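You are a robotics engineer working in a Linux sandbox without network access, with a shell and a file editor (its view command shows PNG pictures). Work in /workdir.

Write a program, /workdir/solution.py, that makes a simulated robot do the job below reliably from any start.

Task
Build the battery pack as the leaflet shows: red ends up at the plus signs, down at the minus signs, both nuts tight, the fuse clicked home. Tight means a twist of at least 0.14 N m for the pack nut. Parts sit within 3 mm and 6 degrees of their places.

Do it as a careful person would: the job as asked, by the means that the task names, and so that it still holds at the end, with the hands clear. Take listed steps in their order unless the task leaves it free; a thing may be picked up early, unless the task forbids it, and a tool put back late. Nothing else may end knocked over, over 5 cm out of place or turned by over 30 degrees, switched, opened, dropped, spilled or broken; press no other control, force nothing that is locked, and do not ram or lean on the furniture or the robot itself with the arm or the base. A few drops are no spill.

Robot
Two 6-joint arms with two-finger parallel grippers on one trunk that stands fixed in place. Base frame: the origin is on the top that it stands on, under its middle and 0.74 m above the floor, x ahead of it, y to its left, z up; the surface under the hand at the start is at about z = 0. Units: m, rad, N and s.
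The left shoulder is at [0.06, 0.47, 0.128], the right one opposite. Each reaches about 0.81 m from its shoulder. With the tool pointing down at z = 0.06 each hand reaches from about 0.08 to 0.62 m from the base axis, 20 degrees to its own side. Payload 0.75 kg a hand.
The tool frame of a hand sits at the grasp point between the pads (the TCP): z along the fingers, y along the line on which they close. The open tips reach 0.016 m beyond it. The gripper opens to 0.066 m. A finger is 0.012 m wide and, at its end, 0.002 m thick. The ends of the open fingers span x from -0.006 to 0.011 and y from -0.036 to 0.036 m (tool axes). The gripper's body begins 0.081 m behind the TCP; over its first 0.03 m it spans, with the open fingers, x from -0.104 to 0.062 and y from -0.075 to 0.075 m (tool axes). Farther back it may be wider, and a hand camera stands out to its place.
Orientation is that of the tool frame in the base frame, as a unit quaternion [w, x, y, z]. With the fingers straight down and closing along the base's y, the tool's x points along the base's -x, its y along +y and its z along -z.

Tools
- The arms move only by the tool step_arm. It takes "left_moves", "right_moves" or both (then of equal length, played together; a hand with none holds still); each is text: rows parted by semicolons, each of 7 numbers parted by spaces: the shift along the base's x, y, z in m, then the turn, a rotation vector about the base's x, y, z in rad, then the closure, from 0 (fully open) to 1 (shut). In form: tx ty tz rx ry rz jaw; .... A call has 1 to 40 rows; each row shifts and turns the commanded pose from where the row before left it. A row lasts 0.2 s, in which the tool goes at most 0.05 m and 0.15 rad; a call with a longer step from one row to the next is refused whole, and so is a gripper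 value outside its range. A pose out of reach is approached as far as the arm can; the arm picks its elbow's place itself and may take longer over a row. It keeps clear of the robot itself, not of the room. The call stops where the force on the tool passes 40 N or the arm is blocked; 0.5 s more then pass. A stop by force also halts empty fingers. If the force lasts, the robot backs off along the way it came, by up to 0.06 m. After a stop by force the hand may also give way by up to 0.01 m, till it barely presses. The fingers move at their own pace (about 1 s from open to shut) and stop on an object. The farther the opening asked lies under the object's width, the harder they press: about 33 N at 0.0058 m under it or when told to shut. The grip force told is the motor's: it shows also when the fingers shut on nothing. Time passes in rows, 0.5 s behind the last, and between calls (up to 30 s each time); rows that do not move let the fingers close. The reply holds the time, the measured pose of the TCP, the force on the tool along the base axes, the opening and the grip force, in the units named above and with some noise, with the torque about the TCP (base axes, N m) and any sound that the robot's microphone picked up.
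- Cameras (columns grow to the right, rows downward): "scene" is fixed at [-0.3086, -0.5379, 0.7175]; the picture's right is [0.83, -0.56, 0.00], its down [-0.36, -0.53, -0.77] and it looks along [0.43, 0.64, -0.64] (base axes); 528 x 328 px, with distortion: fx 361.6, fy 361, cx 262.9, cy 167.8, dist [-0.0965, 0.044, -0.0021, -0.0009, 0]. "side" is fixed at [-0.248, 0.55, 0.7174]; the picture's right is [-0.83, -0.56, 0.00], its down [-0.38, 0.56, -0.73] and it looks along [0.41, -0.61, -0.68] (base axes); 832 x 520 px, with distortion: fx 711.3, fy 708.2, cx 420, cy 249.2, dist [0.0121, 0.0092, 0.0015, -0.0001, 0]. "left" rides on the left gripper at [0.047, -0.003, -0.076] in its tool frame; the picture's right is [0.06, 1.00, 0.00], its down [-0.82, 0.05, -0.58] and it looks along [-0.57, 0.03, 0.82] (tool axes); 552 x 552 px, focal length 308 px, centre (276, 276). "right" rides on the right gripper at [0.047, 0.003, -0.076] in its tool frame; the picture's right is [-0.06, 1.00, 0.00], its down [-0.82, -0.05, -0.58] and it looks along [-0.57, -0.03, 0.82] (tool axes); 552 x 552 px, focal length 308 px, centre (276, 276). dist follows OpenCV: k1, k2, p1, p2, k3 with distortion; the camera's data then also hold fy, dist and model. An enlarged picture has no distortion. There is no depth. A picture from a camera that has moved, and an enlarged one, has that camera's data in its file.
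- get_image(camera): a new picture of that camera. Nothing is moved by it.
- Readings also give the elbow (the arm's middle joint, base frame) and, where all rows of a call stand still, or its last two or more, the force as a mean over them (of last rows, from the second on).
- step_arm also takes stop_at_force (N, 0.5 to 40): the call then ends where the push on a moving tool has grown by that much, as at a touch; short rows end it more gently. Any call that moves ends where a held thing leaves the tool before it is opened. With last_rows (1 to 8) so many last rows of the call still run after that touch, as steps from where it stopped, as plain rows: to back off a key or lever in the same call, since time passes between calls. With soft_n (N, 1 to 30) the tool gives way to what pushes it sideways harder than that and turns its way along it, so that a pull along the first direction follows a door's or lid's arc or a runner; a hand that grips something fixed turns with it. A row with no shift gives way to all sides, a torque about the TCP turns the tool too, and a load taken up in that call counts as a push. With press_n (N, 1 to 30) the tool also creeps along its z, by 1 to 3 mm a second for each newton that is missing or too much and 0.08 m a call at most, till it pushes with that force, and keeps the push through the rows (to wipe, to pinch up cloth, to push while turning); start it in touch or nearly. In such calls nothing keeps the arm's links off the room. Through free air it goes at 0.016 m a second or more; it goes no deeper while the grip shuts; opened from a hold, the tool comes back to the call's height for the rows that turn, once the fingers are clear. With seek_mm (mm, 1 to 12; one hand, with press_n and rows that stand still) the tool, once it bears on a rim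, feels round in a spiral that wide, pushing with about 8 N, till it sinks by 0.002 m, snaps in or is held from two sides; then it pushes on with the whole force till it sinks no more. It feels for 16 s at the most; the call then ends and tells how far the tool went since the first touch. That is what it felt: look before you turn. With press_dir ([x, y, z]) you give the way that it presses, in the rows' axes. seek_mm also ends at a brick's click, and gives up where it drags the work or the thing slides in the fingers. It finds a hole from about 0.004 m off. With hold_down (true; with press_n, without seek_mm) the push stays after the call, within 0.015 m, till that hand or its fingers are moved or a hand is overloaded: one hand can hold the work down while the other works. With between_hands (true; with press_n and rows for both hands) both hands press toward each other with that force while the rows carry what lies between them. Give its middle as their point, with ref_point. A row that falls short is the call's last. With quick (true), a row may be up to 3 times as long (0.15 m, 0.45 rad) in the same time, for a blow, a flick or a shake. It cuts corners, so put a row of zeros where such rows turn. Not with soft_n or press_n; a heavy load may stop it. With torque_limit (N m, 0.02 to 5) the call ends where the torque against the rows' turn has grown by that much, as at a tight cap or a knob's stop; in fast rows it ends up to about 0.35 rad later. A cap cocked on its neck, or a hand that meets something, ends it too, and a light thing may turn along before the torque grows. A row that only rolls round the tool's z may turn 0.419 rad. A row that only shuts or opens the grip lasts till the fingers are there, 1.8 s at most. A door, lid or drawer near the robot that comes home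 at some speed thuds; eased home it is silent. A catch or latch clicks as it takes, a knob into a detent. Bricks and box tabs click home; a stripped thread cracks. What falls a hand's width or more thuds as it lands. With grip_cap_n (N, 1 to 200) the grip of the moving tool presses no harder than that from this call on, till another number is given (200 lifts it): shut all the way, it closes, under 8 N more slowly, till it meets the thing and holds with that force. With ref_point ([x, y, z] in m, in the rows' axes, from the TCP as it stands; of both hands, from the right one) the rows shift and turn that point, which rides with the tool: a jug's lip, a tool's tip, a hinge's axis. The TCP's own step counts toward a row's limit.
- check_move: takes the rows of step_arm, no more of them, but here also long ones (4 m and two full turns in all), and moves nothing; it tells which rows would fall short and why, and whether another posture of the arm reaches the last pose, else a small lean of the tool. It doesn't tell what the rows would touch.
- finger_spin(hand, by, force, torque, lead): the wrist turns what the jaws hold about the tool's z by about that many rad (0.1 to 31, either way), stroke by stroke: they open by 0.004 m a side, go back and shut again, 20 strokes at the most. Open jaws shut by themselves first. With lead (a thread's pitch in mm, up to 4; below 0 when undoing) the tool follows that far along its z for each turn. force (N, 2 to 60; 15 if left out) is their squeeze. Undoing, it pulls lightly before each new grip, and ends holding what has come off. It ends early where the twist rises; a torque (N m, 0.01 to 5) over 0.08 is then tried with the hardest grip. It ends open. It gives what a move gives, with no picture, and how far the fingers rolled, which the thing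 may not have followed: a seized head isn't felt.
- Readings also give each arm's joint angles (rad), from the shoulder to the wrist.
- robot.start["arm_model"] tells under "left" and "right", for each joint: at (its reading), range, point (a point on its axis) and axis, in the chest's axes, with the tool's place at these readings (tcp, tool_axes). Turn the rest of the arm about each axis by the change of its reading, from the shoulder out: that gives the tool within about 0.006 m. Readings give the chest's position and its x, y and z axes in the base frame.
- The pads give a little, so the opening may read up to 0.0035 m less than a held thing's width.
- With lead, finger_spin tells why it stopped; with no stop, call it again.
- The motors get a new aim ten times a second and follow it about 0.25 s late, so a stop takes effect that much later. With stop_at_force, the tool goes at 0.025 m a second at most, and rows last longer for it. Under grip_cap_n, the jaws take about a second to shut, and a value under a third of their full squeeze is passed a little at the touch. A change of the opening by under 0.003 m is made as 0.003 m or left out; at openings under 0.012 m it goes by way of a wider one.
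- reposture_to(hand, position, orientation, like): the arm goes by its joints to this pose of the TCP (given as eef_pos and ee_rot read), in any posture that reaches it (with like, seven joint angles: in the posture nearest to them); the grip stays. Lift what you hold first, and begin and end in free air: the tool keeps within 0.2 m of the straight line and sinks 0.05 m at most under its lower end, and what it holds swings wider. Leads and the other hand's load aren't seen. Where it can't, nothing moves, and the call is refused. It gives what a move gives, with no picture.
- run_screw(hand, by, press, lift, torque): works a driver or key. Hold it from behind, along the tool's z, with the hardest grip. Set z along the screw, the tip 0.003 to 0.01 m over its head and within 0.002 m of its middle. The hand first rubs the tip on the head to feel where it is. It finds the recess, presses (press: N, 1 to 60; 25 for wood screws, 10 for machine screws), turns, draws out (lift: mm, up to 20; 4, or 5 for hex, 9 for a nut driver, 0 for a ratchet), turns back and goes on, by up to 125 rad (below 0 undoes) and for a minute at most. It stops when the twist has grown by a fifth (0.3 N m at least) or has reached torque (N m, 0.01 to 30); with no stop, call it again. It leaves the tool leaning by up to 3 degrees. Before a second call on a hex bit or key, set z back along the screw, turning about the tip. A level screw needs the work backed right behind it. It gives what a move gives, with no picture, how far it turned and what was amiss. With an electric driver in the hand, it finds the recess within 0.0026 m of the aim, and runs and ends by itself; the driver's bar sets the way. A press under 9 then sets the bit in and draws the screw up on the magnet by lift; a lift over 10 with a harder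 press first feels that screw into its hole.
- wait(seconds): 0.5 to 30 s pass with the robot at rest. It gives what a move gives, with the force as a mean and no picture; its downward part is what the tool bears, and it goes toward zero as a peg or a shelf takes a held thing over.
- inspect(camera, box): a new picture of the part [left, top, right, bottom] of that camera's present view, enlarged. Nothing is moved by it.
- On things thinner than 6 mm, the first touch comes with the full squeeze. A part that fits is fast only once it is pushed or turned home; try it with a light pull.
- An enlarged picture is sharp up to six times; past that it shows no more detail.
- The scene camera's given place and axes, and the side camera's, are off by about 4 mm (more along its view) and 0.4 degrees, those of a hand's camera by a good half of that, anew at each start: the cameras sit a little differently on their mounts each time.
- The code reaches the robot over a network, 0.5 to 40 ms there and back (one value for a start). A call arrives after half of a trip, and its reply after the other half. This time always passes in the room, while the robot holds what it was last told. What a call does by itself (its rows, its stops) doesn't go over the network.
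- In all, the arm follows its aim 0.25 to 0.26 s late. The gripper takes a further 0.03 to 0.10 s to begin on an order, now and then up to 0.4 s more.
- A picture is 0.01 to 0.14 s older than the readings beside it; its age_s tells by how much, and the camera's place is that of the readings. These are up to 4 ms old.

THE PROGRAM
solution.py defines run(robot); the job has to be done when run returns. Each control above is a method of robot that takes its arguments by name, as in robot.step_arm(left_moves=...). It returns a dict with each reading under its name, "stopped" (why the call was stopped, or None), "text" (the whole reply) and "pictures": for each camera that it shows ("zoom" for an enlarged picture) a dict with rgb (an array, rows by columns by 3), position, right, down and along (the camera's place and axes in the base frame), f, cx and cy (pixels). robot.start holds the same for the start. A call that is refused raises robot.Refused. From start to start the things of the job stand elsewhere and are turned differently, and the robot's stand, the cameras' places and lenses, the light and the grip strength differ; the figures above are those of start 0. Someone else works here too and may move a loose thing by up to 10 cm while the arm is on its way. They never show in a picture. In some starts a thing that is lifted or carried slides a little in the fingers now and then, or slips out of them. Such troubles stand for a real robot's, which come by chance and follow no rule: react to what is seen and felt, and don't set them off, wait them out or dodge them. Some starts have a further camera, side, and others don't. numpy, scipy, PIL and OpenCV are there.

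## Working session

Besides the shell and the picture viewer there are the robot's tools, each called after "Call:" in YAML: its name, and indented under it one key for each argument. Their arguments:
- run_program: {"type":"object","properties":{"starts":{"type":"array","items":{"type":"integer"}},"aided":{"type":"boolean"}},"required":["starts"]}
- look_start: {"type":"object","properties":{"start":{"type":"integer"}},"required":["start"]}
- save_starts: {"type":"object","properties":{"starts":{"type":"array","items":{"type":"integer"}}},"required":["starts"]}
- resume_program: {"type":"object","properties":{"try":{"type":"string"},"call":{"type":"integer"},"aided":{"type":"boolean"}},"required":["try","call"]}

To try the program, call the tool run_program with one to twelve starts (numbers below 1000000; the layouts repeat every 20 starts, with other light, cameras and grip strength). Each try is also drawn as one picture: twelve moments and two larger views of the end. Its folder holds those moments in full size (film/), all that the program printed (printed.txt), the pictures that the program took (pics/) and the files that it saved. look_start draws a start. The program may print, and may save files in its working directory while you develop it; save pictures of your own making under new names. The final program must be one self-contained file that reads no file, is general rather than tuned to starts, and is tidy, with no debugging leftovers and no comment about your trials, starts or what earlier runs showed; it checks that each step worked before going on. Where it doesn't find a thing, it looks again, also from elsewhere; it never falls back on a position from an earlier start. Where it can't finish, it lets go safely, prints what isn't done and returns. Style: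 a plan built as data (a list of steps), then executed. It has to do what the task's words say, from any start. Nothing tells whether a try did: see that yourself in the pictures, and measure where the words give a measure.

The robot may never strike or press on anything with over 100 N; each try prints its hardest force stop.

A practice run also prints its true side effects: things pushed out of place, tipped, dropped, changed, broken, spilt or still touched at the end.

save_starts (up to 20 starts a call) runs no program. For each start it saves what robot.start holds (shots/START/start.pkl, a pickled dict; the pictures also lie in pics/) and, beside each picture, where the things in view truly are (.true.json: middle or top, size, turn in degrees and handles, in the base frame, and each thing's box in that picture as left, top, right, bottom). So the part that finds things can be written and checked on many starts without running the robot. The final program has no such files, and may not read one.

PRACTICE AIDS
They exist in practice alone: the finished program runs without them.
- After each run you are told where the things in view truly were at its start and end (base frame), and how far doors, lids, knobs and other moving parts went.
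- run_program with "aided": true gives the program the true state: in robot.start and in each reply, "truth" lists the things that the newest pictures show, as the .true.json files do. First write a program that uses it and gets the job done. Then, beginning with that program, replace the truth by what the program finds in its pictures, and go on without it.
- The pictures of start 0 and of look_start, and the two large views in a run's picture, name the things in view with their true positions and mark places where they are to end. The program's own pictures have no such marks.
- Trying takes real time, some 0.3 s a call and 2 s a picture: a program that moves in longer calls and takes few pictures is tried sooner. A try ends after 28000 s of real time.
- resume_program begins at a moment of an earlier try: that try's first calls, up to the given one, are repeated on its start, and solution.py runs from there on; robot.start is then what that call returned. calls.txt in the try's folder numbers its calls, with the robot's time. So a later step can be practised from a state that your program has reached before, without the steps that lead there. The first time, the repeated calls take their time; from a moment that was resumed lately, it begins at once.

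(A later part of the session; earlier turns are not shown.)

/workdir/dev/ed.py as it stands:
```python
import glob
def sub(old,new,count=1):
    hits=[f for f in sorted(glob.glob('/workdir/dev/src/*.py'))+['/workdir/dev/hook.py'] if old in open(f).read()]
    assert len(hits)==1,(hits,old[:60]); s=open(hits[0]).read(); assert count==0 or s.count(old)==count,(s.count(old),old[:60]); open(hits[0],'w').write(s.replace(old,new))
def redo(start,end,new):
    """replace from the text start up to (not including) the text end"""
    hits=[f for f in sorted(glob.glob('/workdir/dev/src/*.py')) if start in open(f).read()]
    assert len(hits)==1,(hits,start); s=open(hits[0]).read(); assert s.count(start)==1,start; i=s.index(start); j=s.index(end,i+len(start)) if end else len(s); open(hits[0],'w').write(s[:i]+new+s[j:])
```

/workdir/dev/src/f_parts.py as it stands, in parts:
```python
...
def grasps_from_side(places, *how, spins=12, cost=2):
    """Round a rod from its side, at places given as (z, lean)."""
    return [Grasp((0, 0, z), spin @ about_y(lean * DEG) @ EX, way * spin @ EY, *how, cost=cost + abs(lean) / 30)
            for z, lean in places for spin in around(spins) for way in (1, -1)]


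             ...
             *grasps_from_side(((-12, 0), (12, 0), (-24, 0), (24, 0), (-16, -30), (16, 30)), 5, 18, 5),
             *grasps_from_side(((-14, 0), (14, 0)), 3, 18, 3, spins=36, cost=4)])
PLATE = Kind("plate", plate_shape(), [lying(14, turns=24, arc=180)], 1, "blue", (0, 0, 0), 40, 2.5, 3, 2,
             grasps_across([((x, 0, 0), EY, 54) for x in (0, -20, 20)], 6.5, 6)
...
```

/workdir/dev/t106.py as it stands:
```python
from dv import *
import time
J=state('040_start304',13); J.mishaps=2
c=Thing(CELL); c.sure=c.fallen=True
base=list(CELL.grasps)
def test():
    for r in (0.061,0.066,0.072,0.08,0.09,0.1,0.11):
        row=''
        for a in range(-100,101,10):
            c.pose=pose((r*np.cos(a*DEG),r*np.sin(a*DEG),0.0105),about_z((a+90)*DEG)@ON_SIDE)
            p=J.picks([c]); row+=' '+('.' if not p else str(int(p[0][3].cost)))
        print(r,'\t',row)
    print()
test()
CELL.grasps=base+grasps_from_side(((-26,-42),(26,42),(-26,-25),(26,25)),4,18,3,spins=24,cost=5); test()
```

```bash
cd /workdir/dev; sed -i 's/^test()$//; s/spins=24,cost=5/spins=12,cost=5/' t106.py; python t106.py; python - <<'E'
from ed import *
sub('''             *grasps_from_side(((-14, 0), (14, 0)), 3, 18, 3, spins=36, cost=4)])
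''','''             *grasps_from_side(((-14, 0), (14, 0)), 3, 18, 3, spins=36, cost=4),
             *grasps_from_side(((-26, -42), (26, 42), (-26, -25), (26, 25)), 4, 18, 3, spins=24, cost=5)])
''')
E
cd /workdir/runs; grep -v "steer\| try\|stroke\|  sight nut" 040_start301/trace.txt | sed -n '/==== step 17/,$p' | grep -v "sight holder\|views differ\|press" | cut -c1-200 | head -70
```

```text
0.061 	  5 5 5 5 5 5 5 . 5 5 5 5 5 . . . 5 5 5 5 5
0.066 	  4 5 5 2 4 4 4 4 4 4 5 5 2 4 4 4 4 2 5 5 4
0.072 	  4 6 6 6 4 4 4 4 4 4 4 4 6 4 4 4 4 6 6 6 4
0.08 	  4 4 4 4 4 4 4 4 4 4 5 5 6 4 4 4 4 4 4 4 4
0.09 	  4 4 4 4 4 4 4 4 4 4 . 5 6 4 4 4 4 4 4 4 4
0.1 	  4 4 4 4 4 4 4 4 4 . . 5 6 4 4 4 4 4 4 4 4
0.11 	  4 4 4 4 4 4 4 4 4 4 . 3 4 4 4 4 4 4 4 4 4

[812  1251] ==== step 17 push in the fuse
[812  1251] pick fuse right [ 161.61 -188.     23.57] yaw -88.96
[814  1254]   sight fuse 0.894 59 moved [-1.3   1.67 -0.97 -0.51  0.13 -1.73] [ 160.31 -186.33   22.6 ]
[818  1259]   closed on fuse right 0.004 [ 0.29 -0.01 -0.51  0.17  0.09 -0.19]
[819  1261] FORCED SLIP fuse [ 159.84 -185.18   53.69]
[821  1263] TROUBLE the fuse slipped out of the fingers
[833  1279]   surveyed [(True, array([ 171.87, -215.03,    2.84]), array([ 0.59,  0.81, -0.  ]))] [('e fuse', [174, -223, 10], -34.0, 104)]
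[835  1284]   examine fuse 0.609 [ 160.61 -218.06    9.01] [-0.54 -0.84 -0.  ] [('e fuse', [174, -223, 10], -34.0, 104)]
[835  1284] pick fuse right [ 160.61 -218.06    9.01] yaw -122.768
[837  1289]   sight fuse 0.424 28 moved [-3.37 -2.24  0.02  0.24  0.48  0.08] [ 157.23 -220.3     9.03]
[837  1289] TROUBLE the fuse is not where it was
[850  1307]   surveyed [(True, array([ 171.66, -215.57,    2.73]), array([ 0.59,  0.81, -0.  ]))] [('e fuse', [174, -223, 10], -34.0, 104)]
[852  1314]   examine fuse 0.82 [ 171.17 -211.93    7.19] [ 0.58  0.77 -0.26] [('e fuse', [174, -223, 10], -34.0, 104)]
[852  1314] pick fuse right [ 171.17 -211.93    7.19] yaw -123.724
[854  1317]   sight fuse 0.866 103 moved [ 0.24  0.43  0.66  1.56 -0.44  0.07] [ 171.41 -211.5     7.85]
[858  1322]   closed on fuse right 0.018 [ 0.27  0.09  0.65 -0.31  0.16 -0.26]
[859  1324] hand over [180.07   6.68 184.32] [ 0.12  0.27 -0.96] [77.3  15.03 80.16 -3.8  68.14 12.99] [ 51.45  17.49 121.45 110.56  72.99 -52.05]
[863  1335]   sight fuse 0.883 53 moved [ 0.89 -5.6   0.48  0.28 -1.36 11.72] [184.13   8.69 170.79]
[868  1342]   closed on fuse left 0.004 [ 0.19  0.2   0.47 -0.24 -0.11  0.23]
[873  1355]   in hand fuse 0.875 28 off [ 0.67  0.11 -1.1  -0.36  0.91  0.05] 0.004
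[876  1357]   in hand fuse 1.0 32 off [ 0.9  -0.06 -2.66 -0.03  0.4   0.08] 0.004
[888  1370]   over [ 0.34 -0.16 -0.1  -0.11  0.01 -0.38]
[889  1371]   entered [ 0.45  0.31  0.33 -0.12  0.06 -0.09]
[889  1371] [('holder', [222, 24, 47], 148.0, 0), ('e fuse', [225, 32, 100], -31.0, 10)]
[898  1384]    >> step_arm stopped in row 4 (left hand): the force on the tool passed its limit at 41 N (the readings are from after the stop); the commanded pose is now the measured one ['stops so fa
[899  1386]    >> step_arm None ['stops so far: 1, the hardest at 41 N']
[899  1386]    eased F [1.0, 0.3, 3.8] w 0.004 tip [ -3.64 -10.13  91.3 ] lean [ 0.58 -0.4 ] lag [ 0.07 -0.91  0.1  -0.03  0.03  0.07]
[900  1387]    >> step_arm None ['stops so far: 1, the hardest at 41 N']
[901  1390]    >> step_arm None ['stops so far: 1, the hardest at 41 N']
[902  1390]   in hand fuse 1.0 33 off [  0.46   0.07  -0.85  -0.24 -18.18  -0.45] 0.004
[904  1392]    >> step_arm None ['stops so far: 1, the hardest at 41 N']
[905  1392]   in hand fuse 1.0 33 off [-0.01  0.05  0.09  0.03 -0.19 -0.22] 0.004
[907  1394]    >> step_arm None ['stops so far: 1, the hardest at 41 N']
[908  1395]    >> step_arm None ['stops so far: 1, the hardest at 41 N']
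[909  1396]    >> step_arm None ['stops so far: 1, the hardest at 41 N']
[910  1397]    >> step_arm None ['stops so far: 1, the hardest at 41 N']
[911  1398]    >> step_arm None ['stops so far: 1, the hardest at 41 N']
[912  1400]    >> step_arm None ['stops so far: 1, the hardest at 41 N']
[912  1400]   over [ 0.2  -0.33  0.52 -0.04 -0.09  0.06]
[913  1401]    >> step_arm None ['stops so far: 1, the hardest at 41 N']
[913  1401]   entered [ 1.36 -0.04  1.08 -0.03 -0.24 -0.07]
[913  1401] [('holder', [220, 26, 47], 148.0, 0), ('e fuse', [221, 36, 100], -32.0, 42)]
[914  1402]    >> step_arm None ['stops so far: 1, the hardest at 41 N']
[915  1404]    >> step_arm None ['stops so far: 1, the hardest at 41 N']
[916  1405]    >> step_arm None ['stops so far: 1, the hardest at 41 N']
[917  1407]    >> step_arm None ['stops so far: 1, the hardest at 41 N']
[918  1408]    >> step_arm None ['stops so far: 1, the hardest at 41 N']
[919  1410]    >> step_arm None ['stops so far: 1, the hardest at 41 N']
[920  1411]    >> step_arm stopped in row 3 (left hand): the force on the tool passed its limit at 42 N (the readings are from after the stop); the commanded pose is now the measured one ['stops so fa
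[921  1412]    >> step_arm None ['stops so far: 2, the hardest at 42 N']
[921  1412]    eased F [-1.2, -3.3, 9.1] w 0.004 tip [ -1.93 -10.1   92.44] lean [-9.89  9.68] lag [-0.03 -1.07  0.05 -1.05 -0.47  0.02]
[922  1414]    >> step_arm None ['stops so far: 2, the hardest at 42 N']
[923  1421]    >> step_arm None ['stops so far: 2, the hardest at 42 N']
[924  1421]   in hand fuse 1.0 33 off [-0.03 -0.01 -0.17 -0.11  0.67 -0.06] 0.004
[926  1423]    >> step_arm None ['stops so far: 2, the hardest at 42 N']
[927  1423]   in hand fuse 1.0 33 off [-0.12 -0.01  0.1  -0.06  0.4  -0.04] 0.004
[929  1426]    >> step_arm None ['stops so far: 2, the hardest at 42 N']
[930  1427]    >> step_arm None ['stops so far: 2, the hardest at 42 N']
[931  1428]    >> step_arm None ['stops so far: 2, the hardest at 42 N']
[932  1429]    >> step_arm None ['stops so far: 2, the hardest at 42 N']
[933  1430]    >> step_arm None ['stops so far: 2, the hardest at 42 N']
[934  1431]    >> step_arm None ['stops so far: 2, the hardest at 42 N']
[934  1431]   over [-0.2   0.16  1.28 -0.11 -0.04 -0.24]
[935  1432]    >> step_arm None ['stops so far: 2, the hardest at 42 N']
[935  1432]   entered [-0.13  0.27 -1.06 -0.36 -0.11 -0.68]
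[935  1432] [('holder', [222, 27, 47], 148.0, 0), ('e fuse', [231, 34, 103], 148.0, 41)]
[936  1434]    >> step_arm None ['stops so far: 2, the hardest at 42 N']
[937  1436]    >> step_arm None ['stops so far: 2, the hardest at 42 N']
[938  1437]    >> step_arm None ['stops so far: 2, the hardest at 42 N']
[939  1439]    >> step_arm None ['stops so far: 2, the hardest at 42 N']
```

```bash
cd /workdir/dev; cp -r src src_041; python build.py final; cp ../solution.py final_041.py; awk 'length>125' final_041.py | head; python build.py
```

```text
2370 lines
2491 lines
```

Call:
run_program:
  starts: [400,403,404,407,409,412,414,415,416,418,419,426]

```text
start 400: the program ran to its end; ended at 1177 s after 751 calls; force stops 0; side effects: none; picture: runs/041_start400/film.png
truly, at the start (base frame, m): cell holder middle [0.125, 0.017, 0.047], turned -132.0 degrees; pack cell middle [0.144, 0.196, 0.037], turned 167.0 degrees; pack cell middle [0.074, 0.217, 0.037], turned -170.0 degrees; pack cell middle [0.121, 0.298, 0.037], turned -2.0 degrees; pack cell middle [0.146, 0.23, 0.037], turned 6.0 degrees; pack cell middle [0.22, 0.119, 0.033], turned 121.0 degrees; pack cell middle [0.121, 0.111, 0.033], turned -79.0 degrees; contact plate middle [0.201, -0.2, 0.009], turned -92.0 degrees; protection board middle [0.127, -0.27, 0.016], turned 112.0 degrees; blade fuse middle [0.067, -0.246, 0.014], turned -92.0 degrees; pack nut middle [0.097, -0.161, 0.011], turned -79.0 degrees; pack nut middle [0.028, -0.187, 0.009], turned 70.0 degrees; battery pack leaflet middle [0.381, 0.031, 0.133], turned -91.0 degrees; lid tray middle [0.141, -0.198, 0.008], turned -92.0 degrees; cell tray middle [0.14, 0.225, 0.009], turned -90.0 degrees
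truly, at the end (base frame, m): cell holder middle [0.128, 0.022, 0.047], turned -104.0 degrees; pack cell middle [0.134, -0.004, 0.041], turned 109.0 degrees; pack cell middle [0.117, 0.025, 0.041], turned -83.0 degrees; pack cell middle [0.111, 0.002, 0.041], turned 19.0 degrees; pack cell middle [0.122, 0.048, 0.041], turned -70.0 degrees; pack cell middle [0.146, 0.042, 0.041], turned 29.0 degrees; pack cell middle [0.14, 0.019, 0.041], turned 13.0 degrees; contact plate middle [0.128, 0.022, 0.074], turned -104.0 degrees; protection board middle [0.129, 0.021, 0.085], turned -104.0 degrees; blade fuse middle [0.12, 0.023, 0.094], turned -104.0 degrees; pack nut middle [0.141, 0.072, 0.089], turned -15.0 degrees; pack nut middle [0.116, -0.029, 0.089], turned 134.0 degrees; cell tray middle [0.14, 0.226, 0.009], turned -90.0 degrees; lid tray middle [0.144, -0.199, 0.008], turned -92.0 degrees; battery pack leaflet middle [0.381, 0.031, 0.133], turned -91.0 degrees
The pack is built.

start 403: the program ran to its end; ended at 1310 s after 900 calls; force stops 0; side effects: none; picture: runs/041_start403/film.png
truly, at the start (base frame, m): cell holder middle [0.188, -0.011, 0.047], turned 102.0 degrees; pack cell middle [0.126, 0.254, 0.037], turned -4.0 degrees; pack cell middle [0.271, 0.181, 0.037], turned -79.0 degrees; pack cell middle [0.188, 0.244, 0.037], turned -100.0 degrees; pack cell middle [0.232, 0.15, 0.037], turned -26.0 degrees; pack cell middle [0.175, 0.301, 0.033], turned -100.0 degrees; pack cell middle [0.28, 0.252, 0.033], turned 106.0 degrees; contact plate middle [0.25, -0.19, 0.009], turned -90.0 degrees; protection board middle [0.153, -0.157, 0.021], turned -15.0 degrees; blade fuse middle [0.118, -0.24, 0.014], turned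 -90.0 degrees; pack nut middle [0.106, -0.113, 0.011], turned -166.0 degrees; pack nut middle [0.132, -0.172, 0.011], turned 73.0 degrees; battery pack leaflet middle [0.426, -0.009, 0.133], turned -86.0 degrees; lid tray middle [0.19, -0.19, 0.008], turned -90.0 degrees; cell tray middle [0.197, 0.208, 0.009], turned -75.0 degrees
truly, at the end (base frame, m): cell holder middle [0.205, 0.006, 0.047], turned 102.0 degrees; pack cell middle [0.217, 0.009, 0.041], turned 38.0 degrees; pack cell middle [0.198, -0.02, 0.041], turned -106.0 degrees; pack cell middle [0.188, 0.027, 0.041], turned -98.0 degrees; pack cell middle [0.193, 0.004, 0.041], turned -163.0 degrees; pack cell middle [0.211, 0.032, 0.041], turned 112.0 degrees; pack cell middle [0.222, -0.015, 0.041], turned 115.0 degrees; contact plate middle [0.205, 0.007, 0.074], turned 102.0 degrees; protection board middle [0.204, 0.006, 0.085], turned 102.0 degrees; blade fuse middle [0.213, 0.008, 0.094], turned -78.0 degrees; pack nut middle [0.216, -0.045, 0.089], turned -169.0 degrees; pack nut middle [0.194, 0.057, 0.089], turned -77.0 degrees; cell tray middle [0.197, 0.208, 0.009], turned -75.0 degrees; lid tray middle [0.19, -0.19, 0.008], turned -90.0 degrees; battery pack leaflet middle [0.426, -0.009, 0.133], turned -86.0 degrees
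The pack is built.

start 404: the program ran to its end; ended at 1146 s after 747 calls; force stops 0; side effects: none; picture: runs/041_start404/film.png
truly, at the start (base frame, m): cell holder middle [0.257, 0.055, 0.047], turned 136.0 degrees; pack cell middle [0.288, 0.347, 0.033], turned -153.0 degrees; pack cell middle [0.239, 0.216, 0.037], turned -123.0 degrees; pack cell middle [0.181, 0.192, 0.037], turned 159.0 degrees; pack cell middle [0.316, 0.288, 0.037], turned -51.0 degrees; pack cell middle [0.303, 0.232, 0.037], turned -77.0 degrees; pack cell middle [0.246, 0.157, 0.033], turned -131.0 degrees; contact plate middle [0.294, -0.154, 0.009], turned -94.0 degrees; protection board middle [0.218, -0.09, 0.018], turned -28.0 degrees; blade fuse middle [0.159, -0.195, 0.014], turned -94.0 degrees; pack nut middle [0.124, -0.041, 0.007], turned 53.0 degrees; pack nut middle [0.146, -0.141, 0.011], turned -117.0 degrees; battery pack leaflet middle [0.481, 0.142, 0.133], turned -92.0 degrees; lid tray middle [0.234, -0.15, 0.008], turned -94.0 degrees; cell tray middle [0.246, 0.253, 0.009], turned -95.0 degrees
truly, at the end (base frame, m): cell holder middle [0.239, 0.016, 0.047], turned 152.0 degrees; pack cell middle [0.223, 0.038, 0.041], turned 73.0 degrees; pack cell middle [0.212, 0.016, 0.041], turned 139.0 degrees; pack cell middle [0.254, -0.006, 0.041], turned 27.0 degrees; pack cell middle [0.266, 0.015, 0.041], turned -5.0 degrees; pack cell middle [0.244, 0.027, 0.041], turned 171.0 degrees; pack cell middle [0.233, 0.005, 0.041], turned 110.0 degrees; contact plate middle [0.238, 0.016, 0.074], turned -28.0 degrees; protection board middle [0.238, 0.016, 0.085], turned 152.0 degrees; blade fuse middle [0.242, 0.024, 0.094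], turned 152.0 degrees; pack nut middle [0.193, 0.04, 0.089], turned -134.0 degrees; pack nut middle [0.285, -0.008, 0.089], turned -118.0 degrees; cell tray middle [0.246, 0.253, 0.009], turned -95.0 degrees; lid tray middle [0.233, -0.151, 0.008], turned -94.0 degrees; battery pack leaflet middle [0.481, 0.142, 0.133], turned -92.0 degrees
Trouble while trying to put on the second nut: the holder is not where it was.
The pack is built.

start 407: the program ran to its end; ended at 1260 s after 783 calls; force stops 0; side effects: none; picture: runs/041_start407/film.png
truly, at the start (base frame, m): cell holder middle [0.275, 0.062, 0.047], turned 171.0 degrees; pack cell middle [0.2, 0.2, 0.033], turned 32.0 degrees; pack cell middle [0.234, 0.16, 0.033], turned -16.0 degrees; pack cell middle [0.345, 0.321, 0.037], turned 73.0 degrees; pack cell middle [0.291, 0.205, 0.037], turned -123.0 degrees; pack cell middle [0.292, 0.241, 0.037], turned -173.0 degrees; pack cell middle [0.2, 0.335, 0.033], turned 75.0 degrees; contact plate middle [0.35, -0.14, 0.009], turned -90.0 degrees; protection board middle [0.341, -0.229, 0.014], turned -103.0 degrees; blade fuse middle [0.218, -0.19, 0.014], turned -90.0 degrees; pack nut middle [0.246, -0.068, 0.011], turned 34.0 degrees; pack nut middle [0.176, -0.125, 0.009], turned -89.0 degrees; cell tray middle [0.29, 0.255, 0.009], turned -90.0 degrees; lid tray middle [0.29, -0.14, 0.008], turned -90.0 degrees; battery pack leaflet middle [0.535, 0.09, 0.133], turned -86.0 degrees
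truly, at the end (base frame, m): cell holder middle [0.244, 0.014, 0.047], turned 146.0 degrees; pack cell middle [0.258, -0.009, 0.041], turned 157.0 degrees; pack cell middle [0.238, 0.004, 0.041], turned -135.0 degrees; pack cell middle [0.271, 0.01, 0.041], turned -52.0 degrees; pack cell middle [0.231, 0.037, 0.041], turned -23.0 degrees; pack cell middle [0.218, 0.017, 0.041], turned 110.0 degrees; pack cell middle [0.251, 0.024, 0.041], turned 132.0 degrees; contact plate middle [0.244, 0.014, 0.074], turned -34.0 degrees; protection board middle [0.244, 0.013, 0.085], turned 146.0 degrees; blade fuse middle [0.248, 0.021, 0.094], turned 146.0 degrees; pack nut middle [0.288, -0.015, 0.089], turned 124.0 degrees; pack nut middle [0.201, 0.043, 0.089], turned 55.0 degrees; cell tray middle [0.29, 0.255, 0.009], turned -90.0 degrees; lid tray middle [0.29, -0.14, 0.008], turned -90.0 degrees
Trouble while trying to put in a cell of the back row: the cell slipped out of the fingers.
Trouble while trying to put on the contact plate: the plate slipped out of the fingers.
The pack is built.

start 409: the program ran to its end; ended at 1229 s after 792 calls; force stops 0; side effects: none; picture: runs/041_start409/film.png
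truly, at the start (base frame, m): cell holder middle [0.276, 0.05, 0.047], turned 88.0 degrees; pack cell middle [0.349, 0.309, 0.037], turned 162.0 degrees; pack cell middle [0.272, 0.24, 0.037], turned 86.0 degrees; pack cell middle [0.323, 0.159, 0.033], turned -34.0 degrees; pack cell middle [0.296, 0.301, 0.037], turned -21.0 degrees; pack cell middle [0.357, 0.222, 0.037], turned -154.0 degrees; pack cell middle [0.29, 0.201, 0.037], turned 50.0 degrees; contact plate middle [0.35, -0.14, 0.009], turned -90.0 degrees; protection board middle [0.356, -0.081, 0.018], turned 168.0 degrees; blade fuse middle [0.218, -0.19, 0.014], turned -90.0 degrees; pack nut middle [0.201, -0.083, 0.011], turned -171.0 degrees; pack nut middle [0.218, -0.135, 0.011], turned -90.0 degrees; cell tray middle [0.29, 0.255, 0.009], turned -90.0 degrees; battery pack leaflet middle [0.537, 0.002, 0.133], turned -89.0 degrees; lid tray middle [0.29, -0.14, 0.008], turned -90.0 degrees
truly, at the end (base frame, m): cell holder middle [0.239, 0.007, 0.047], turned 142.0 degrees; pack cell middle [0.265, 0.001, 0.041], turned 108.0 degrees; pack cell middle [0.228, 0.031, 0.041], turned -56.0 degrees; pack cell middle [0.231, -0.003, 0.041], turned -177.0 degrees; pack cell middle [0.246, 0.016, 0.041], turned -174.0 degrees; pack cell middle [0.213, 0.012, 0.041], turned 27.0 degrees; pack cell middle [0.25, -0.018, 0.041], turned 91.0 degrees; contact plate middle [0.238, 0.006, 0.074], turned -38.0 degrees; protection board middle [0.238, 0.006, 0.085], turned 142.0 degrees; blade fuse middle [0.244, 0.014, 0.094], turned 141.0 degrees; pack nut middle [0.198, 0.039, 0.089], turned -93.0 degrees; pack nut middle [0.28, -0.025, 0.089], turned -150.0 degrees; cell tray middle [0.29,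 0.255, 0.009], turned -90.0 degrees; lid tray middle [0.289, -0.145, 0.008], turned -89.0 degrees
Trouble while trying to put in a cell of the back row: the cell slipped out of the fingers.
The pack is built.

start 412: the program ran to its end; ended at 1222 s after 773 calls; force stops 0; side effects: none; picture: runs/041_start412/film.png
truly, at the start (base frame, m): cell holder middle [0.251, 0.017, 0.047], turned 121.0 degrees; pack cell middle [0.233, 0.259, 0.037], turned 110.0 degrees; pack cell middle [0.281, 0.254, 0.037], turned -84.0 degrees; pack cell middle [0.292, 0.194, 0.037], turned -179.0 degrees; pack cell middle [0.395, 0.283, 0.033], turned -115.0 degrees; pack cell middle [0.379, 0.223, 0.033], turned 54.0 degrees; pack cell middle [0.316, 0.236, 0.037], turned 91.0 degrees; contact plate middle [0.349, -0.188, 0.009], turned -87.0 degrees; protection board middle [0.281, -0.134, 0.018], turned 142.0 degrees; blade fuse middle [0.22, -0.245, 0.014], turned -87.0 degrees; pack nut middle [0.195, -0.119, 0.011], turned 162.0 degrees; pack nut middle [0.217, -0.19, 0.011], turned -87.0 degrees; battery pack leaflet middle [0.546, 0.054, 0.133], turned -91.0 degrees; lid tray middle [0.289, -0.191, 0.008], turned -87.0 degrees; cell tray middle [0.29, 0.205, 0.009], turned -90.0 degrees
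truly, at the end (base frame, m): cell holder middle [0.236, 0.016, 0.047], turned 137.0 degrees; pack cell middle [0.244, 0.025, 0.041], turned 87.0 degrees; pack cell middle [0.21, 0.023, 0.041], turned -126.0 degrees; pack cell middle [0.228, 0.007, 0.041], turned 49.0 degrees; pack cell middle [0.262, 0.008, 0.041], turned 171.0 degrees; pack cell middle [0.226, 0.041, 0.041], turned -36.0 degrees; pack cell middle [0.245, -0.009, 0.041], turned 61.0 degrees; contact plate middle [0.235, 0.016, 0.074], turned -43.0 degrees; protection board middle [0.235, 0.016, 0.085], turned 137.0 degrees; blade fuse middle [0.241, 0.022, 0.094], turned 137.0 degrees; pack nut middle [0.198, 0.051, 0.089], turned 119.0 degrees; pack nut middle [0.274, -0.019, 0.089], turned -124.0 degrees; cell tray middle [0.29, 0.205, 0.009], turned -90.0 degrees; lid tray middle [0.288, -0.192, 0.008], turned -87.0 degrees
Trouble while trying to put in a cell of the front row: the cell slipped out of the fingers.
The pack is built.

start 414: the program ran to its end; ended at 1221 s after 794 calls; force stops 0; side effects: none; picture: runs/041_start414/film.png
truly, at the start (base frame, m): cell holder middle [0.226, 0.084, 0.047], turned -127.0 degrees; pack cell middle [0.218, 0.351, 0.033], turned -41.0 degrees; pack cell middle [0.24, 0.235, 0.037], turned -42.0 degrees; pack cell middle [0.173, 0.207, 0.037], turned -171.0 degrees; pack cell middle [0.308, 0.193, 0.037], turned 132.0 degrees; pack cell middle [0.15, 0.298, 0.033], turned -31.0 degrees; pack cell middle [0.306, 0.238, 0.037], turned 25.0 degrees; contact plate middle [0.289, -0.128, 0.009], turned -100.0 degrees; protection board middle [0.161, -0.059, 0.016], turned -18.0 degrees; blade fuse middle [0.168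, -0.19, 0.014], turned -90.0 degrees; pack nut middle [0.168, -0.085, 0.011], turned -90.0 degrees; pack nut middle [0.168, -0.135, 0.011], turned -90.0 degrees; lid tray middle [0.24, -0.14, 0.008], turned -90.0 degrees; battery pack leaflet middle [0.486, 0.184, 0.133], turned -89.0 degrees; cell tray middle [0.24, 0.255, 0.009], turned -90.0 degrees
truly, at the end (base frame, m): cell holder middle [0.201, 0.017, 0.047], turned 156.0 degrees; pack cell middle [0.184, 0.038, 0.041], turned -164.0 degrees; pack cell middle [0.174, 0.016, 0.041], turned -170.0 degrees; pack cell middle [0.196, 0.006, 0.041], turned -106.0 degrees; pack cell middle [0.218, -0.004, 0.041], turned 7.0 degrees; pack cell middle [0.228, 0.018, 0.041], turned -37.0 degrees; pack cell middle [0.206, 0.028, 0.041], turned -110.0 degrees; contact plate middle [0.201, 0.017, 0.074], turned -25.0 degrees; protection board middle [0.2, 0.017, 0.085], turned 155.0 degrees; blade fuse middle [0.204, 0.025, 0.094], turned 157.0 degrees; pack nut middle [0.248, -0.004, 0.089], turned -81.0 degrees; pack nut middle [0.154, 0.039, 0.089], turned 89.0 degrees; cell tray middle [0.24, 0.255, 0.009], turned -90.0 degrees; lid tray middle [0.239, -0.14, 0.008], turned -90.0 degrees; battery pack leaflet middle [0.486, 0.184, 0.133], turned -89.0 degrees
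The pack is built.

start 415: the program ran to its end; ended at 1086 s after 690 calls; force stops 0; side effects: none; picture: runs/041_start415/film.png
truly, at the start (base frame, m): cell holder middle [0.272, 0.021, 0.047], turned 77.0 degrees; pack cell middle [0.259, 0.274, 0.037], turned -38.0 degrees; pack cell middle [0.203, 0.351, 0.033], turned 124.0 degrees; pack cell middle [0.149, 0.265, 0.033], turned -105.0 degrees; pack cell middle [0.303, 0.283, 0.037], turned 104.0 degrees; pack cell middle [0.353, 0.194, 0.009], turned -118.0 degrees; pack cell middle [0.326, 0.35, 0.033], turned -19.0 degrees; contact plate middle [0.299, -0.158, 0.009], turned -92.0 degrees; protection board middle [0.129, -0.1, 0.015], turned 40.0 degrees; blade fuse middle [0.165, -0.203, 0.014], turned -92.0 degrees; pack nut middle [0.167, -0.097, 0.012], turned -93.0 degrees; pack nut middle [0.151, -0.142, 0.011], turned -32.0 degrees; battery pack leaflet middle [0.48, -0.005, 0.133], turned -92.0 degrees; lid tray middle [0.239, -0.155, 0.008], turned -92.0 degrees; cell tray middle [0.24, 0.255, 0.009], turned -90.0 degrees
truly, at the end (base frame, m): cell holder middle [0.249, -0.014, 0.047], turned 19.0 degrees; pack cell middle [0.245, -0.002, 0.041], turned -153.0 degrees; pack cell middle [0.253, -0.025, 0.041], turned -164.0 degrees; pack cell middle [0.223, -0.01, 0.041], turned -23.0 degrees; pack cell middle [0.268, 0.006, 0.041], turned -23.0 degrees; pack cell middle [0.276, -0.017, 0.041], turned -82.0 degrees; pack cell middle [0.23, -0.033, 0.041], turned -15.0 degrees; contact plate middle [0.249, -0.013, 0.074], turned 19.0 degrees; protection board middle [0.25, -0.013, 0.085], turned 19.0 degrees; blade fuse middle [0.253, -0.022, 0.094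], turned 19.0 degrees; pack nut middle [0.2, -0.031, 0.089], turned -151.0 degrees; pack nut middle [0.299, 0.003, 0.089], turned -72.0 degrees; cell tray middle [0.24, 0.255, 0.009], turned -90.0 degrees; lid tray middle [0.239, -0.156, 0.008], turned -92.0 degrees
The pack is built.

start 416: the program ran to its end; ended at 1177 s after 752 calls; force stops 0; side effects: none; picture: runs/041_start416/film.png
truly, at the start (base frame, m): cell holder middle [0.238, -0.002, 0.047], turned 115.0 degrees; pack cell middle [0.149, 0.137, 0.033], turned 110.0 degrees; pack cell middle [0.264, 0.133, 0.037], turned -138.0 degrees; pack cell middle [0.224, 0.229, 0.037], turned -63.0 degrees; pack cell middle [0.275, 0.255, 0.037], turned -90.0 degrees; pack cell middle [0.261, 0.222, 0.037], turned -18.0 degrees; pack cell middle [0.365, 0.262, 0.009], turned -92.0 degrees; contact plate middle [0.3, -0.205, 0.009], turned -87.0 degrees; protection board middle [0.267, -0.243, 0.019], turned 109.0 degrees; blade fuse middle [0.171, -0.263, 0.014], turned -87.0 degrees; pack nut middle [0.165, -0.158, 0.011], turned -87.0 degrees; pack nut middle [0.201, -0.21, 0.011], turned -81.0 degrees; battery pack leaflet middle [0.495, 0.094, 0.133], turned -91.0 degrees; lid tray middle [0.24, -0.209, 0.008], turned -87.0 degrees; cell tray middle [0.24, 0.205, 0.009], turned -90.0 degrees
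truly, at the end (base frame, m): cell holder middle [0.216, 0.019, 0.047], turned 125.0 degrees; pack cell middle [0.22, -0.007, 0.041], turned 71.0 degrees; pack cell middle [0.206, 0.012, 0.041], turned -74.0 degrees; pack cell middle [0.226, 0.026, 0.041], turned 116.0 degrees; pack cell middle [0.24, 0.006, 0.041], turned -145.0 degrees; pack cell middle [0.193, 0.032, 0.041], turned -158.0 degrees; pack cell middle [0.212, 0.045, 0.041], turned -86.0 degrees; contact plate middle [0.216, 0.019, 0.074], turned 125.0 degrees; protection board middle [0.216, 0.019, 0.085], turned 125.0 degrees; blade fuse middle [0.223, 0.024, 0.094], turned 124.0 degrees; pack nut middle [0.246, -0.023, 0.089], turned -130.0 degrees; pack nut middle [0.186, 0.062, 0.089], turned -34.0 degrees; lid tray middle [0.24, -0.209, 0.008], turned -86.0 degrees; cell tray middle [0.24, 0.205, 0.009], turned -90.0 degrees; battery pack leaflet middle [0.495, 0.094, 0.133], turned -91.0 degrees
Trouble while trying to put on the second nut: the nut is not where it was.
The pack is built.

start 418: the program ran to its end; ended at 1093 s after 717 calls; force stops 0; side effects: none; picture: runs/041_start418/film.png
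truly, at the start (base frame, m): cell holder middle [0.222, 0.046, 0.047], turned 179.0 degrees; pack cell middle [0.187, 0.217, 0.037], turned 161.0 degrees; pack cell middle [0.266, 0.286, 0.037], turned -17.0 degrees; pack cell middle [0.234, 0.183, 0.037], turned -101.0 degrees; pack cell middle [0.329, 0.166, 0.033], turned -121.0 degrees; pack cell middle [0.195, 0.16, 0.033], turned 93.0 degrees; pack cell middle [0.275, 0.205, 0.037], turned -90.0 degrees; contact plate middle [0.3, -0.14, 0.009], turned -90.0 degrees; protection board middle [0.179, -0.113, 0.021], turned 36.0 degrees; blade fuse middle [0.168, -0.19, 0.014], turned -90.0 degrees; pack nut middle [0.168, -0.085, 0.011], turned -90.0 degrees; battery pack leaflet middle [0.482, 0.038, 0.133], turned -92.0 degrees; lid tray middle [0.24, -0.14, 0.008], turned -90.0 degrees; cell tray middle [0.24, 0.255, 0.009], turned -90.0 degrees
truly, at the end (base frame, m): cell holder middle [0.211, 0.024, 0.047], turned 143.0 degrees; pack cell middle [0.237, 0.019, 0.041], turned 136.0 degrees; pack cell middle [0.199, 0.048, 0.041], turned -140.0 degrees; pack cell middle [0.223, 0.0, 0.041], turned -71.0 degrees; pack cell middle [0.184, 0.029, 0.041], turned -5.0 degrees; pack cell middle [0.203, 0.014, 0.041], turned -35.0 degrees; pack cell middle [0.218, 0.033, 0.041], turned -9.0 degrees; contact plate middle [0.21, 0.024, 0.074], turned -37.0 degrees; protection board middle [0.21, 0.024, 0.085], turned 143.0 degrees; blade fuse middle [0.215, 0.031, 0.094], turned 143.0 degrees; pack nut middle [0.252, -0.007, 0.089], turned 6.0 degrees; pack nut middle [0.169, 0.055, 0.089], turned -42.0 degrees; cell tray middle [0.24, 0.256, 0.009], turned -90.0 degrees; lid tray middle [0.24, -0.14, 0.008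], turned -90.0 degrees; battery pack leaflet middle [0.482, 0.038, 0.133], turned -92.0 degrees
The pack is built.

start 419: the program ran to its end; ended at 1129 s after 744 calls; force stops 1, the hardest at 40 N; side effects: none; picture: runs/041_start419/film.png
truly, at the start (base frame, m): cell holder middle [0.251, -0.065, 0.047], turned 19.0 degrees; pack cell middle [0.18, 0.125, 0.037], turned 9.0 degrees; pack cell middle [0.181, 0.085, 0.037], turned -44.0 degrees; pack cell middle [0.244, 0.135, 0.037], turned -101.0 degrees; pack cell middle [0.311, 0.166, 0.037], turned 87.0 degrees; pack cell middle [0.243, 0.204, 0.037], turned -153.0 degrees; pack cell middle [0.238, 0.095, 0.037], turned -120.0 degrees; contact plate middle [0.3, -0.24, 0.009], turned -90.0 degrees; protection board middle [0.269, -0.292, 0.018], turned 76.0 degrees; blade fuse middle [0.168, -0.29, 0.014], turned -90.0 degrees; pack nut middle [0.192, -0.189, 0.011], turned 60.0 degrees; pack nut middle [0.202, -0.252, 0.011], turned 149.0 degrees; battery pack leaflet middle [0.491, 0.005, 0.133], turned -86.0 degrees; cell tray middle [0.244, 0.16, 0.009], turned -87.0 degrees; lid tray middle [0.24, -0.24, 0.008], turned -90.0 degrees
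truly, at the end (base frame, m): cell holder middle [0.232, -0.047, 0.047], turned 29.0 degrees; pack cell middle [0.238, -0.057, 0.041], turned 3.0 degrees; pack cell middle [0.205, -0.048, 0.041], turned -78.0 degrees; pack cell middle [0.247, -0.025, 0.041], turned 145.0 degrees; pack cell middle [0.217, -0.069, 0.041], turned -65.0 degrees; pack cell middle [0.258, -0.046, 0.041], turned -20.0 degrees; pack cell middle [0.226, -0.036, 0.041], turned 150.0 degrees; contact plate middle [0.232, -0.046, 0.074], turned 29.0 degrees; protection board middle [0.232, -0.046, 0.085], turned 29.0 degrees; blade fuse middle [0.236, -0.054, 0.094], turned 29.0 degrees; pack nut middle [0.187, -0.072, 0.089], turned -93.0 degrees; pack nut middle [0.277, -0.021, 0.089], turned -123.0 degrees; lid tray middle [0.24, -0.24, 0.008], turned -90.0 degrees; cell tray middle [0.244, 0.16, 0.009], turned -87.0 degrees
The pack is built.

start 426: the program ran to its end; ended at 1058 s after 671 calls; force stops 0; side effects: none; picture: runs/041_start426/film.png
truly, at the start (base frame, m): cell holder middle [0.231, 0.053, 0.047], turned -35.0 degrees; pack cell middle [0.205, 0.305, 0.037], turned -90.0 degrees; pack cell middle [0.205, 0.255, 0.037], turned -90.0 degrees; pack cell middle [0.3, 0.255, 0.037], turned 166.0 degrees; pack cell middle [0.304, 0.322, 0.037], turned -29.0 degrees; pack cell middle [0.241, 0.207, 0.037], turned -25.0 degrees; pack cell middle [0.306, 0.209, 0.037], turned -176.0 degrees; contact plate middle [0.3, -0.14, 0.009], turned -90.0 degrees; protection board middle [0.28, -0.227, 0.014], turned -162.0 degrees; blade fuse middle [0.168, -0.19, 0.014], turned -90.0 degrees; pack nut middle [0.188, -0.126, 0.011], turned 78.0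 degrees; pack nut middle [0.236, -0.159, 0.011], turned -169.0 degrees; lid tray middle [0.24, -0.14, 0.008], turned -90.0 degrees; battery pack leaflet middle [0.482, 0.123, 0.133], turned -93.0 degrees; cell tray middle [0.24, 0.255, 0.009], turned -90.0 degrees
truly, at the end (base frame, m): cell holder middle [0.226, 0.025, 0.047], turned -31.0 degrees; pack cell middle [0.199, 0.027, 0.041], turned -44.0 degrees; pack cell middle [0.253, 0.023, 0.041], turned -87.0 degrees; pack cell middle [0.22, 0.015, 0.041], turned -79.0 degrees; pack cell middle [0.24, 0.003, 0.041], turned 24.0 degrees; pack cell middle [0.232, 0.035, 0.041], turned 49.0 degrees; pack cell middle [0.212, 0.048, 0.041], turned -35.0 degrees; contact plate middle [0.227, 0.025, 0.074], turned 149.0 degrees; protection board middle [0.227, 0.025, 0.085], turned -31.0 degrees; blade fuse middle [0.222, 0.018, 0.094], turned -31.0 degrees; pack nut middle [0.271, -0.002, 0.089], turned -160.0 degrees; pack nut middle [0.182, 0.052, 0.089], turned -179.0 degrees; cell tray middle [0.24, 0.255, 0.009], turned -90.0 degrees; lid tray middle [0.24, -0.14, 0.008], turned -90.0 degrees; battery pack leaflet middle [0.482, 0.123, 0.133], turned -93.0 degrees
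The pack is built.
```

```bash
cd /workdir/runs; for d in 041_*; do echo "$d: $(grep '  twists' $d/trace.txt | sed 's/.*twists //; s/\] \[.*/]/' | awk '{n=gsub(/[0-9]+\.[0-9]*/,"&"); if(n<=p) printf "%s  ", last; p=n; last=$0} END{print last}') stuck $(grep -c 'entered' $d/trace.txt)"; done | cut -c1-200; grep -v "steer\| try\|stroke" 041_start404/trace.txt | grep -B6 -A8 TROUBLE | cut -c1-180;  grep -v "steer\| try\|stroke" 041_start416/trace.txt | grep -B4 -A8 TROUBLE | cut -c1-180; grep -B6 -A3 "passed its limit" 041_start419/trace.txt | cut -c1-200; cat /workdir/dev/t92.py
```

```text
041_start400: [0.12 0.11 0.16 0.18 0.15 0.18 0.23]  [0.07 0.08 0.11 0.13 0.15 0.18 0.2 ] stuck 12
041_start403: [0.1  0.14 0.13 0.19 0.18 0.17 0.16 0.15 0.16]  [0.09 0.11 0.15 0.12 0.17 0.19 0.2 ] stuck 19
041_start404: [0.1  0.13 0.17 0.19 0.19 0.18]  [0.07 0.1  0.1  0.13 0.14 0.15 0.21] stuck 11
041_start407: [0.11 0.13 0.14 0.21]  [0.08 0.1  0.12 0.12 0.14 0.18 0.18 0.21] stuck 11
041_start409: [0.1  0.12 0.15 0.18 0.16 0.18 0.2 ]  [0.11 0.08 0.13 0.14 0.15 0.19 0.2 ] stuck 11
041_start412: [0.13 0.11 0.19 0.16 0.18 0.21]  [0.09 0.11 0.14 0.14 0.17 0.2 ] stuck 11
041_start414: [0.05 0.12 0.17 0.17 0.2  0.2 ]  [0.09 0.1  0.12 0.14 0.16 0.16 0.2 ] stuck 13
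041_start415: [0.07 0.12 0.21]  [0.08 0.11 0.14 0.14 0.16 0.16 0.21] stuck 12
041_start416: [0.09 0.14 0.2  0.17 0.18 0.2 ]  [0.04 0.09 0.1  0.13 0.15 0.17 0.21] stuck 11
041_start418: [0.09 0.13 0.14 0.13 0.16 0.17 0.23]  [0.1  0.1  0.15 0.15 0.16 0.19 0.23] stuck 11
041_start419: [0.09 0.14 0.19 0.17 0.22]  [0.1  0.1  0.13 0.14 0.15 0.21] stuck 13
041_start426: [0.12 0.15 0.15 0.17 0.2 ]  [0.09 0.11 0.13 0.16 0.16 0.2 ] stuck 11
[389   618] pick nut right [120.47 -37.09  15.13] yaw -62.12
[391   623]   sight nut 0.961 73 moved [ 1.2  -3.19 -1.97 28.36  6.6   0.77] [121.67 -40.28  13.16]
[393   626]   sight nut 0.987 75 moved [ 0.88 -0.86  0.08 -1.02  0.37 -0.05] [122.55 -41.14  13.24]
[397   631]   closed on nut right 0.019 [-0.77 -0.56 -0.06 -0.03  0.06 -0.12]
[400   637]   in hand nut 1.0 50 off [-0.33 -0.    1.62  0.03 -0.6  -0.03] 0.019
[401   637]   sight holder 0.426 83 moved [-0.61  0.82 -0.09  0.43  0.21  0.06] [240.81  20.15  -0.4 ]
[401   637] TROUBLE the holder is not where it was
[412   654]   surveyed [(True, array([  68.33, -179.5 ,  289.64]), array([ 0.46, -0.01,  0.89]))] []
[415   665]   in hand nut 1.0 50 off [-0.1  -0.01  0.17 -0.03 -0.01  0.03] 0.019
[416   665]   sight holder 0.449 88 moved [-1.28 -0.16 -0.76  0.26 -0.11  0.21] [240.92  20.43  -0.67]
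[417   665]   guide 0.969 31 [ 0.31  0.15  0.    0.   -0.    0.  ]
[419   668]   in hand nut 1.0 51 off [-0.02 -0.06  0.08 -0.09 -0.15  0.1 ] 0.019
[420   668]   sight holder 0.605 161 moved [ 0.13 -0.18  0.9  -0.11 -0.16 -0.26] [241.05  20.25   0.23]
[421   668]   guide 0.75 24 [ 0.35  0.34  0.01  0.   -0.    0.  ]
[421   668]   views differ [-0.16  0.05  0.74 -0.11 -0.16 -0.26]
[386   628]   sight holder 0.794 332 moved [ 1.62  0.96 -0.31 -0.14 -0.06  0.04] [223.36  12.98  -0.54]
[386   628] ==== step 13 put on the second nut
[386   628] pick nut right [ 205.71 -209.98   16.64] yaw -120.0
[388   634]   sight nut 0.0 0 moved [2.86 6.86 0.   0.   0.   0.  ] [ 208.57 -203.13   16.64]
[388   634] TROUBLE the nut is not where it was
[400   651]   surveyed [(True, array([ 261.82, -220.47,   16.46]), array([-0.04, -0.  ,  1.  ]))] []
[403   658]   sight holder 0.886 349 moved [-0.56 -0.97 -0.27  0.01 -0.06 -0.06] [222.63  12.15   0.25]
[403   658]   sight nut 0.0 0 moved [0.57 3.43 0.   0.   0.   0.  ] [180.21  44.5   95.35]
[406   664]   examine nut 0.84 [ 261.07 -221.33   17.31] [ 0. -0.  1.] []
[406   664] pick nut right [ 261.07 -221.33   17.31] yaw -120.0
[408   668]   sight nut 0.934 71 moved [ 0.27 -0.11  0.14 -1.23 -0.73  0.01] [ 261.35 -221.44   17.45]
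[412   674]   closed on nut right 0.018 [ 1.04  0.91  1.25 -0.31  0.21 -0.09]
[415   680]   in hand nut 0.979 47 off [ 0.12 -0.    1.74 -0.25 -0.06  0.  ] 0.018
[731  1109]    press 19 None F [3.6, 8.6, 16.0] w 0.004 tip [-2.7  -9.24 99.47] lean [-0.24 -0.27] lag [-0.03  0.48  0.87 -0.02  0.2  -0.01]
[732  1110]    press 23 None F [1.9, 5.9, 17.1] w 0.004 tip [-3.01 -9.61 98.54] lean [-0.23 -0.25] lag [-0.02  0.93  0.88 -0.03  0.44  0.  ]
[733  1112]    press 27 None F [3.4, 10.7, 23.5] w 0.004 tip [-3.22 -9.82 98.04] lean [-0.24 -0.26] lag [-0.01  1.35  1.04 -0.06  0.53  0.08]
[734  1113]    press 31 None F [0.8, 4.1, 22.2] w 0.004 tip [-3.48 -9.84 97.57] lean [-0.28 -0.36] lag [-0.03  1.68  1.33 -0.07  0.47 -0.  ]
[735  1115]    press 35 None F [2.0, 6.9, 23.9] w 0.004 tip [ -3.43 -10.22  97.25] lean [-0.19 -0.39] lag [-0.03  2.1   1.52  0.01  0.54 -0.01]
[736  1116]    press 39 None F [2.8, 9.9, 24.0] w 0.004 tip [ -3.76 -10.51  95.45] lean [-0.29 -0.62] lag [-0.03  2.3   1.75 -0.01  0.53 -0.01]
[737  1118]    >> step_arm stopped in row 4 (right hand): the force on the tool passed its limit at 40 N (the readings are from after the stop); the commanded pose is now the measured one ['heard: sna
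[737  1118]    press 43 stopped in row 4 (right hand): the force on the tool passed its limit at 40 N (the readings are from after the stop); the commanded pose is now the measured one F [-1.9, -3.5, 
[738  1119]    >> step_arm None ['stops so far: 1, the hardest at 40 N']
[738  1119]    eased F [1.9, 4.2, 10.1] w 0.004 tip [ -4.12 -10.31  94.21] lean [-0.38 -0.59] lag [-0.03 -0.88  0.11  0.04 -0.03 -0.02]
[739  1119] []
from dv import *
import gc
out=[]
for d in sorted(glob.glob('/workdir/runs/'+sys.argv[1]+'*')):
    name=d.split('/')[-1]; L=pickle.load(open(d+'/log.pkl','rb')); n=L['states'][9][0]
    v=[v for v in L['views'] if v['n']<=n and v['label']=='sight holder'][-1]
    im=cv2.imdecode(np.frombuffer(v['rgb'],np.uint8),1); im=cv2.resize(im,(330,330),interpolation=cv2.INTER_AREA)
    for c,t in(((0,0,0),3),((0,255,255),1)): cv2.putText(im,name,(3,14),0,.5,c,t)
    out.append(im); del L; gc.collect()
while len(out)%4: out.append(0*out[0])
cv2.imwrite('t.png',np.vstack([np.hstack(out[i:i+4]) for i in range(0,len(out),4)]))
```

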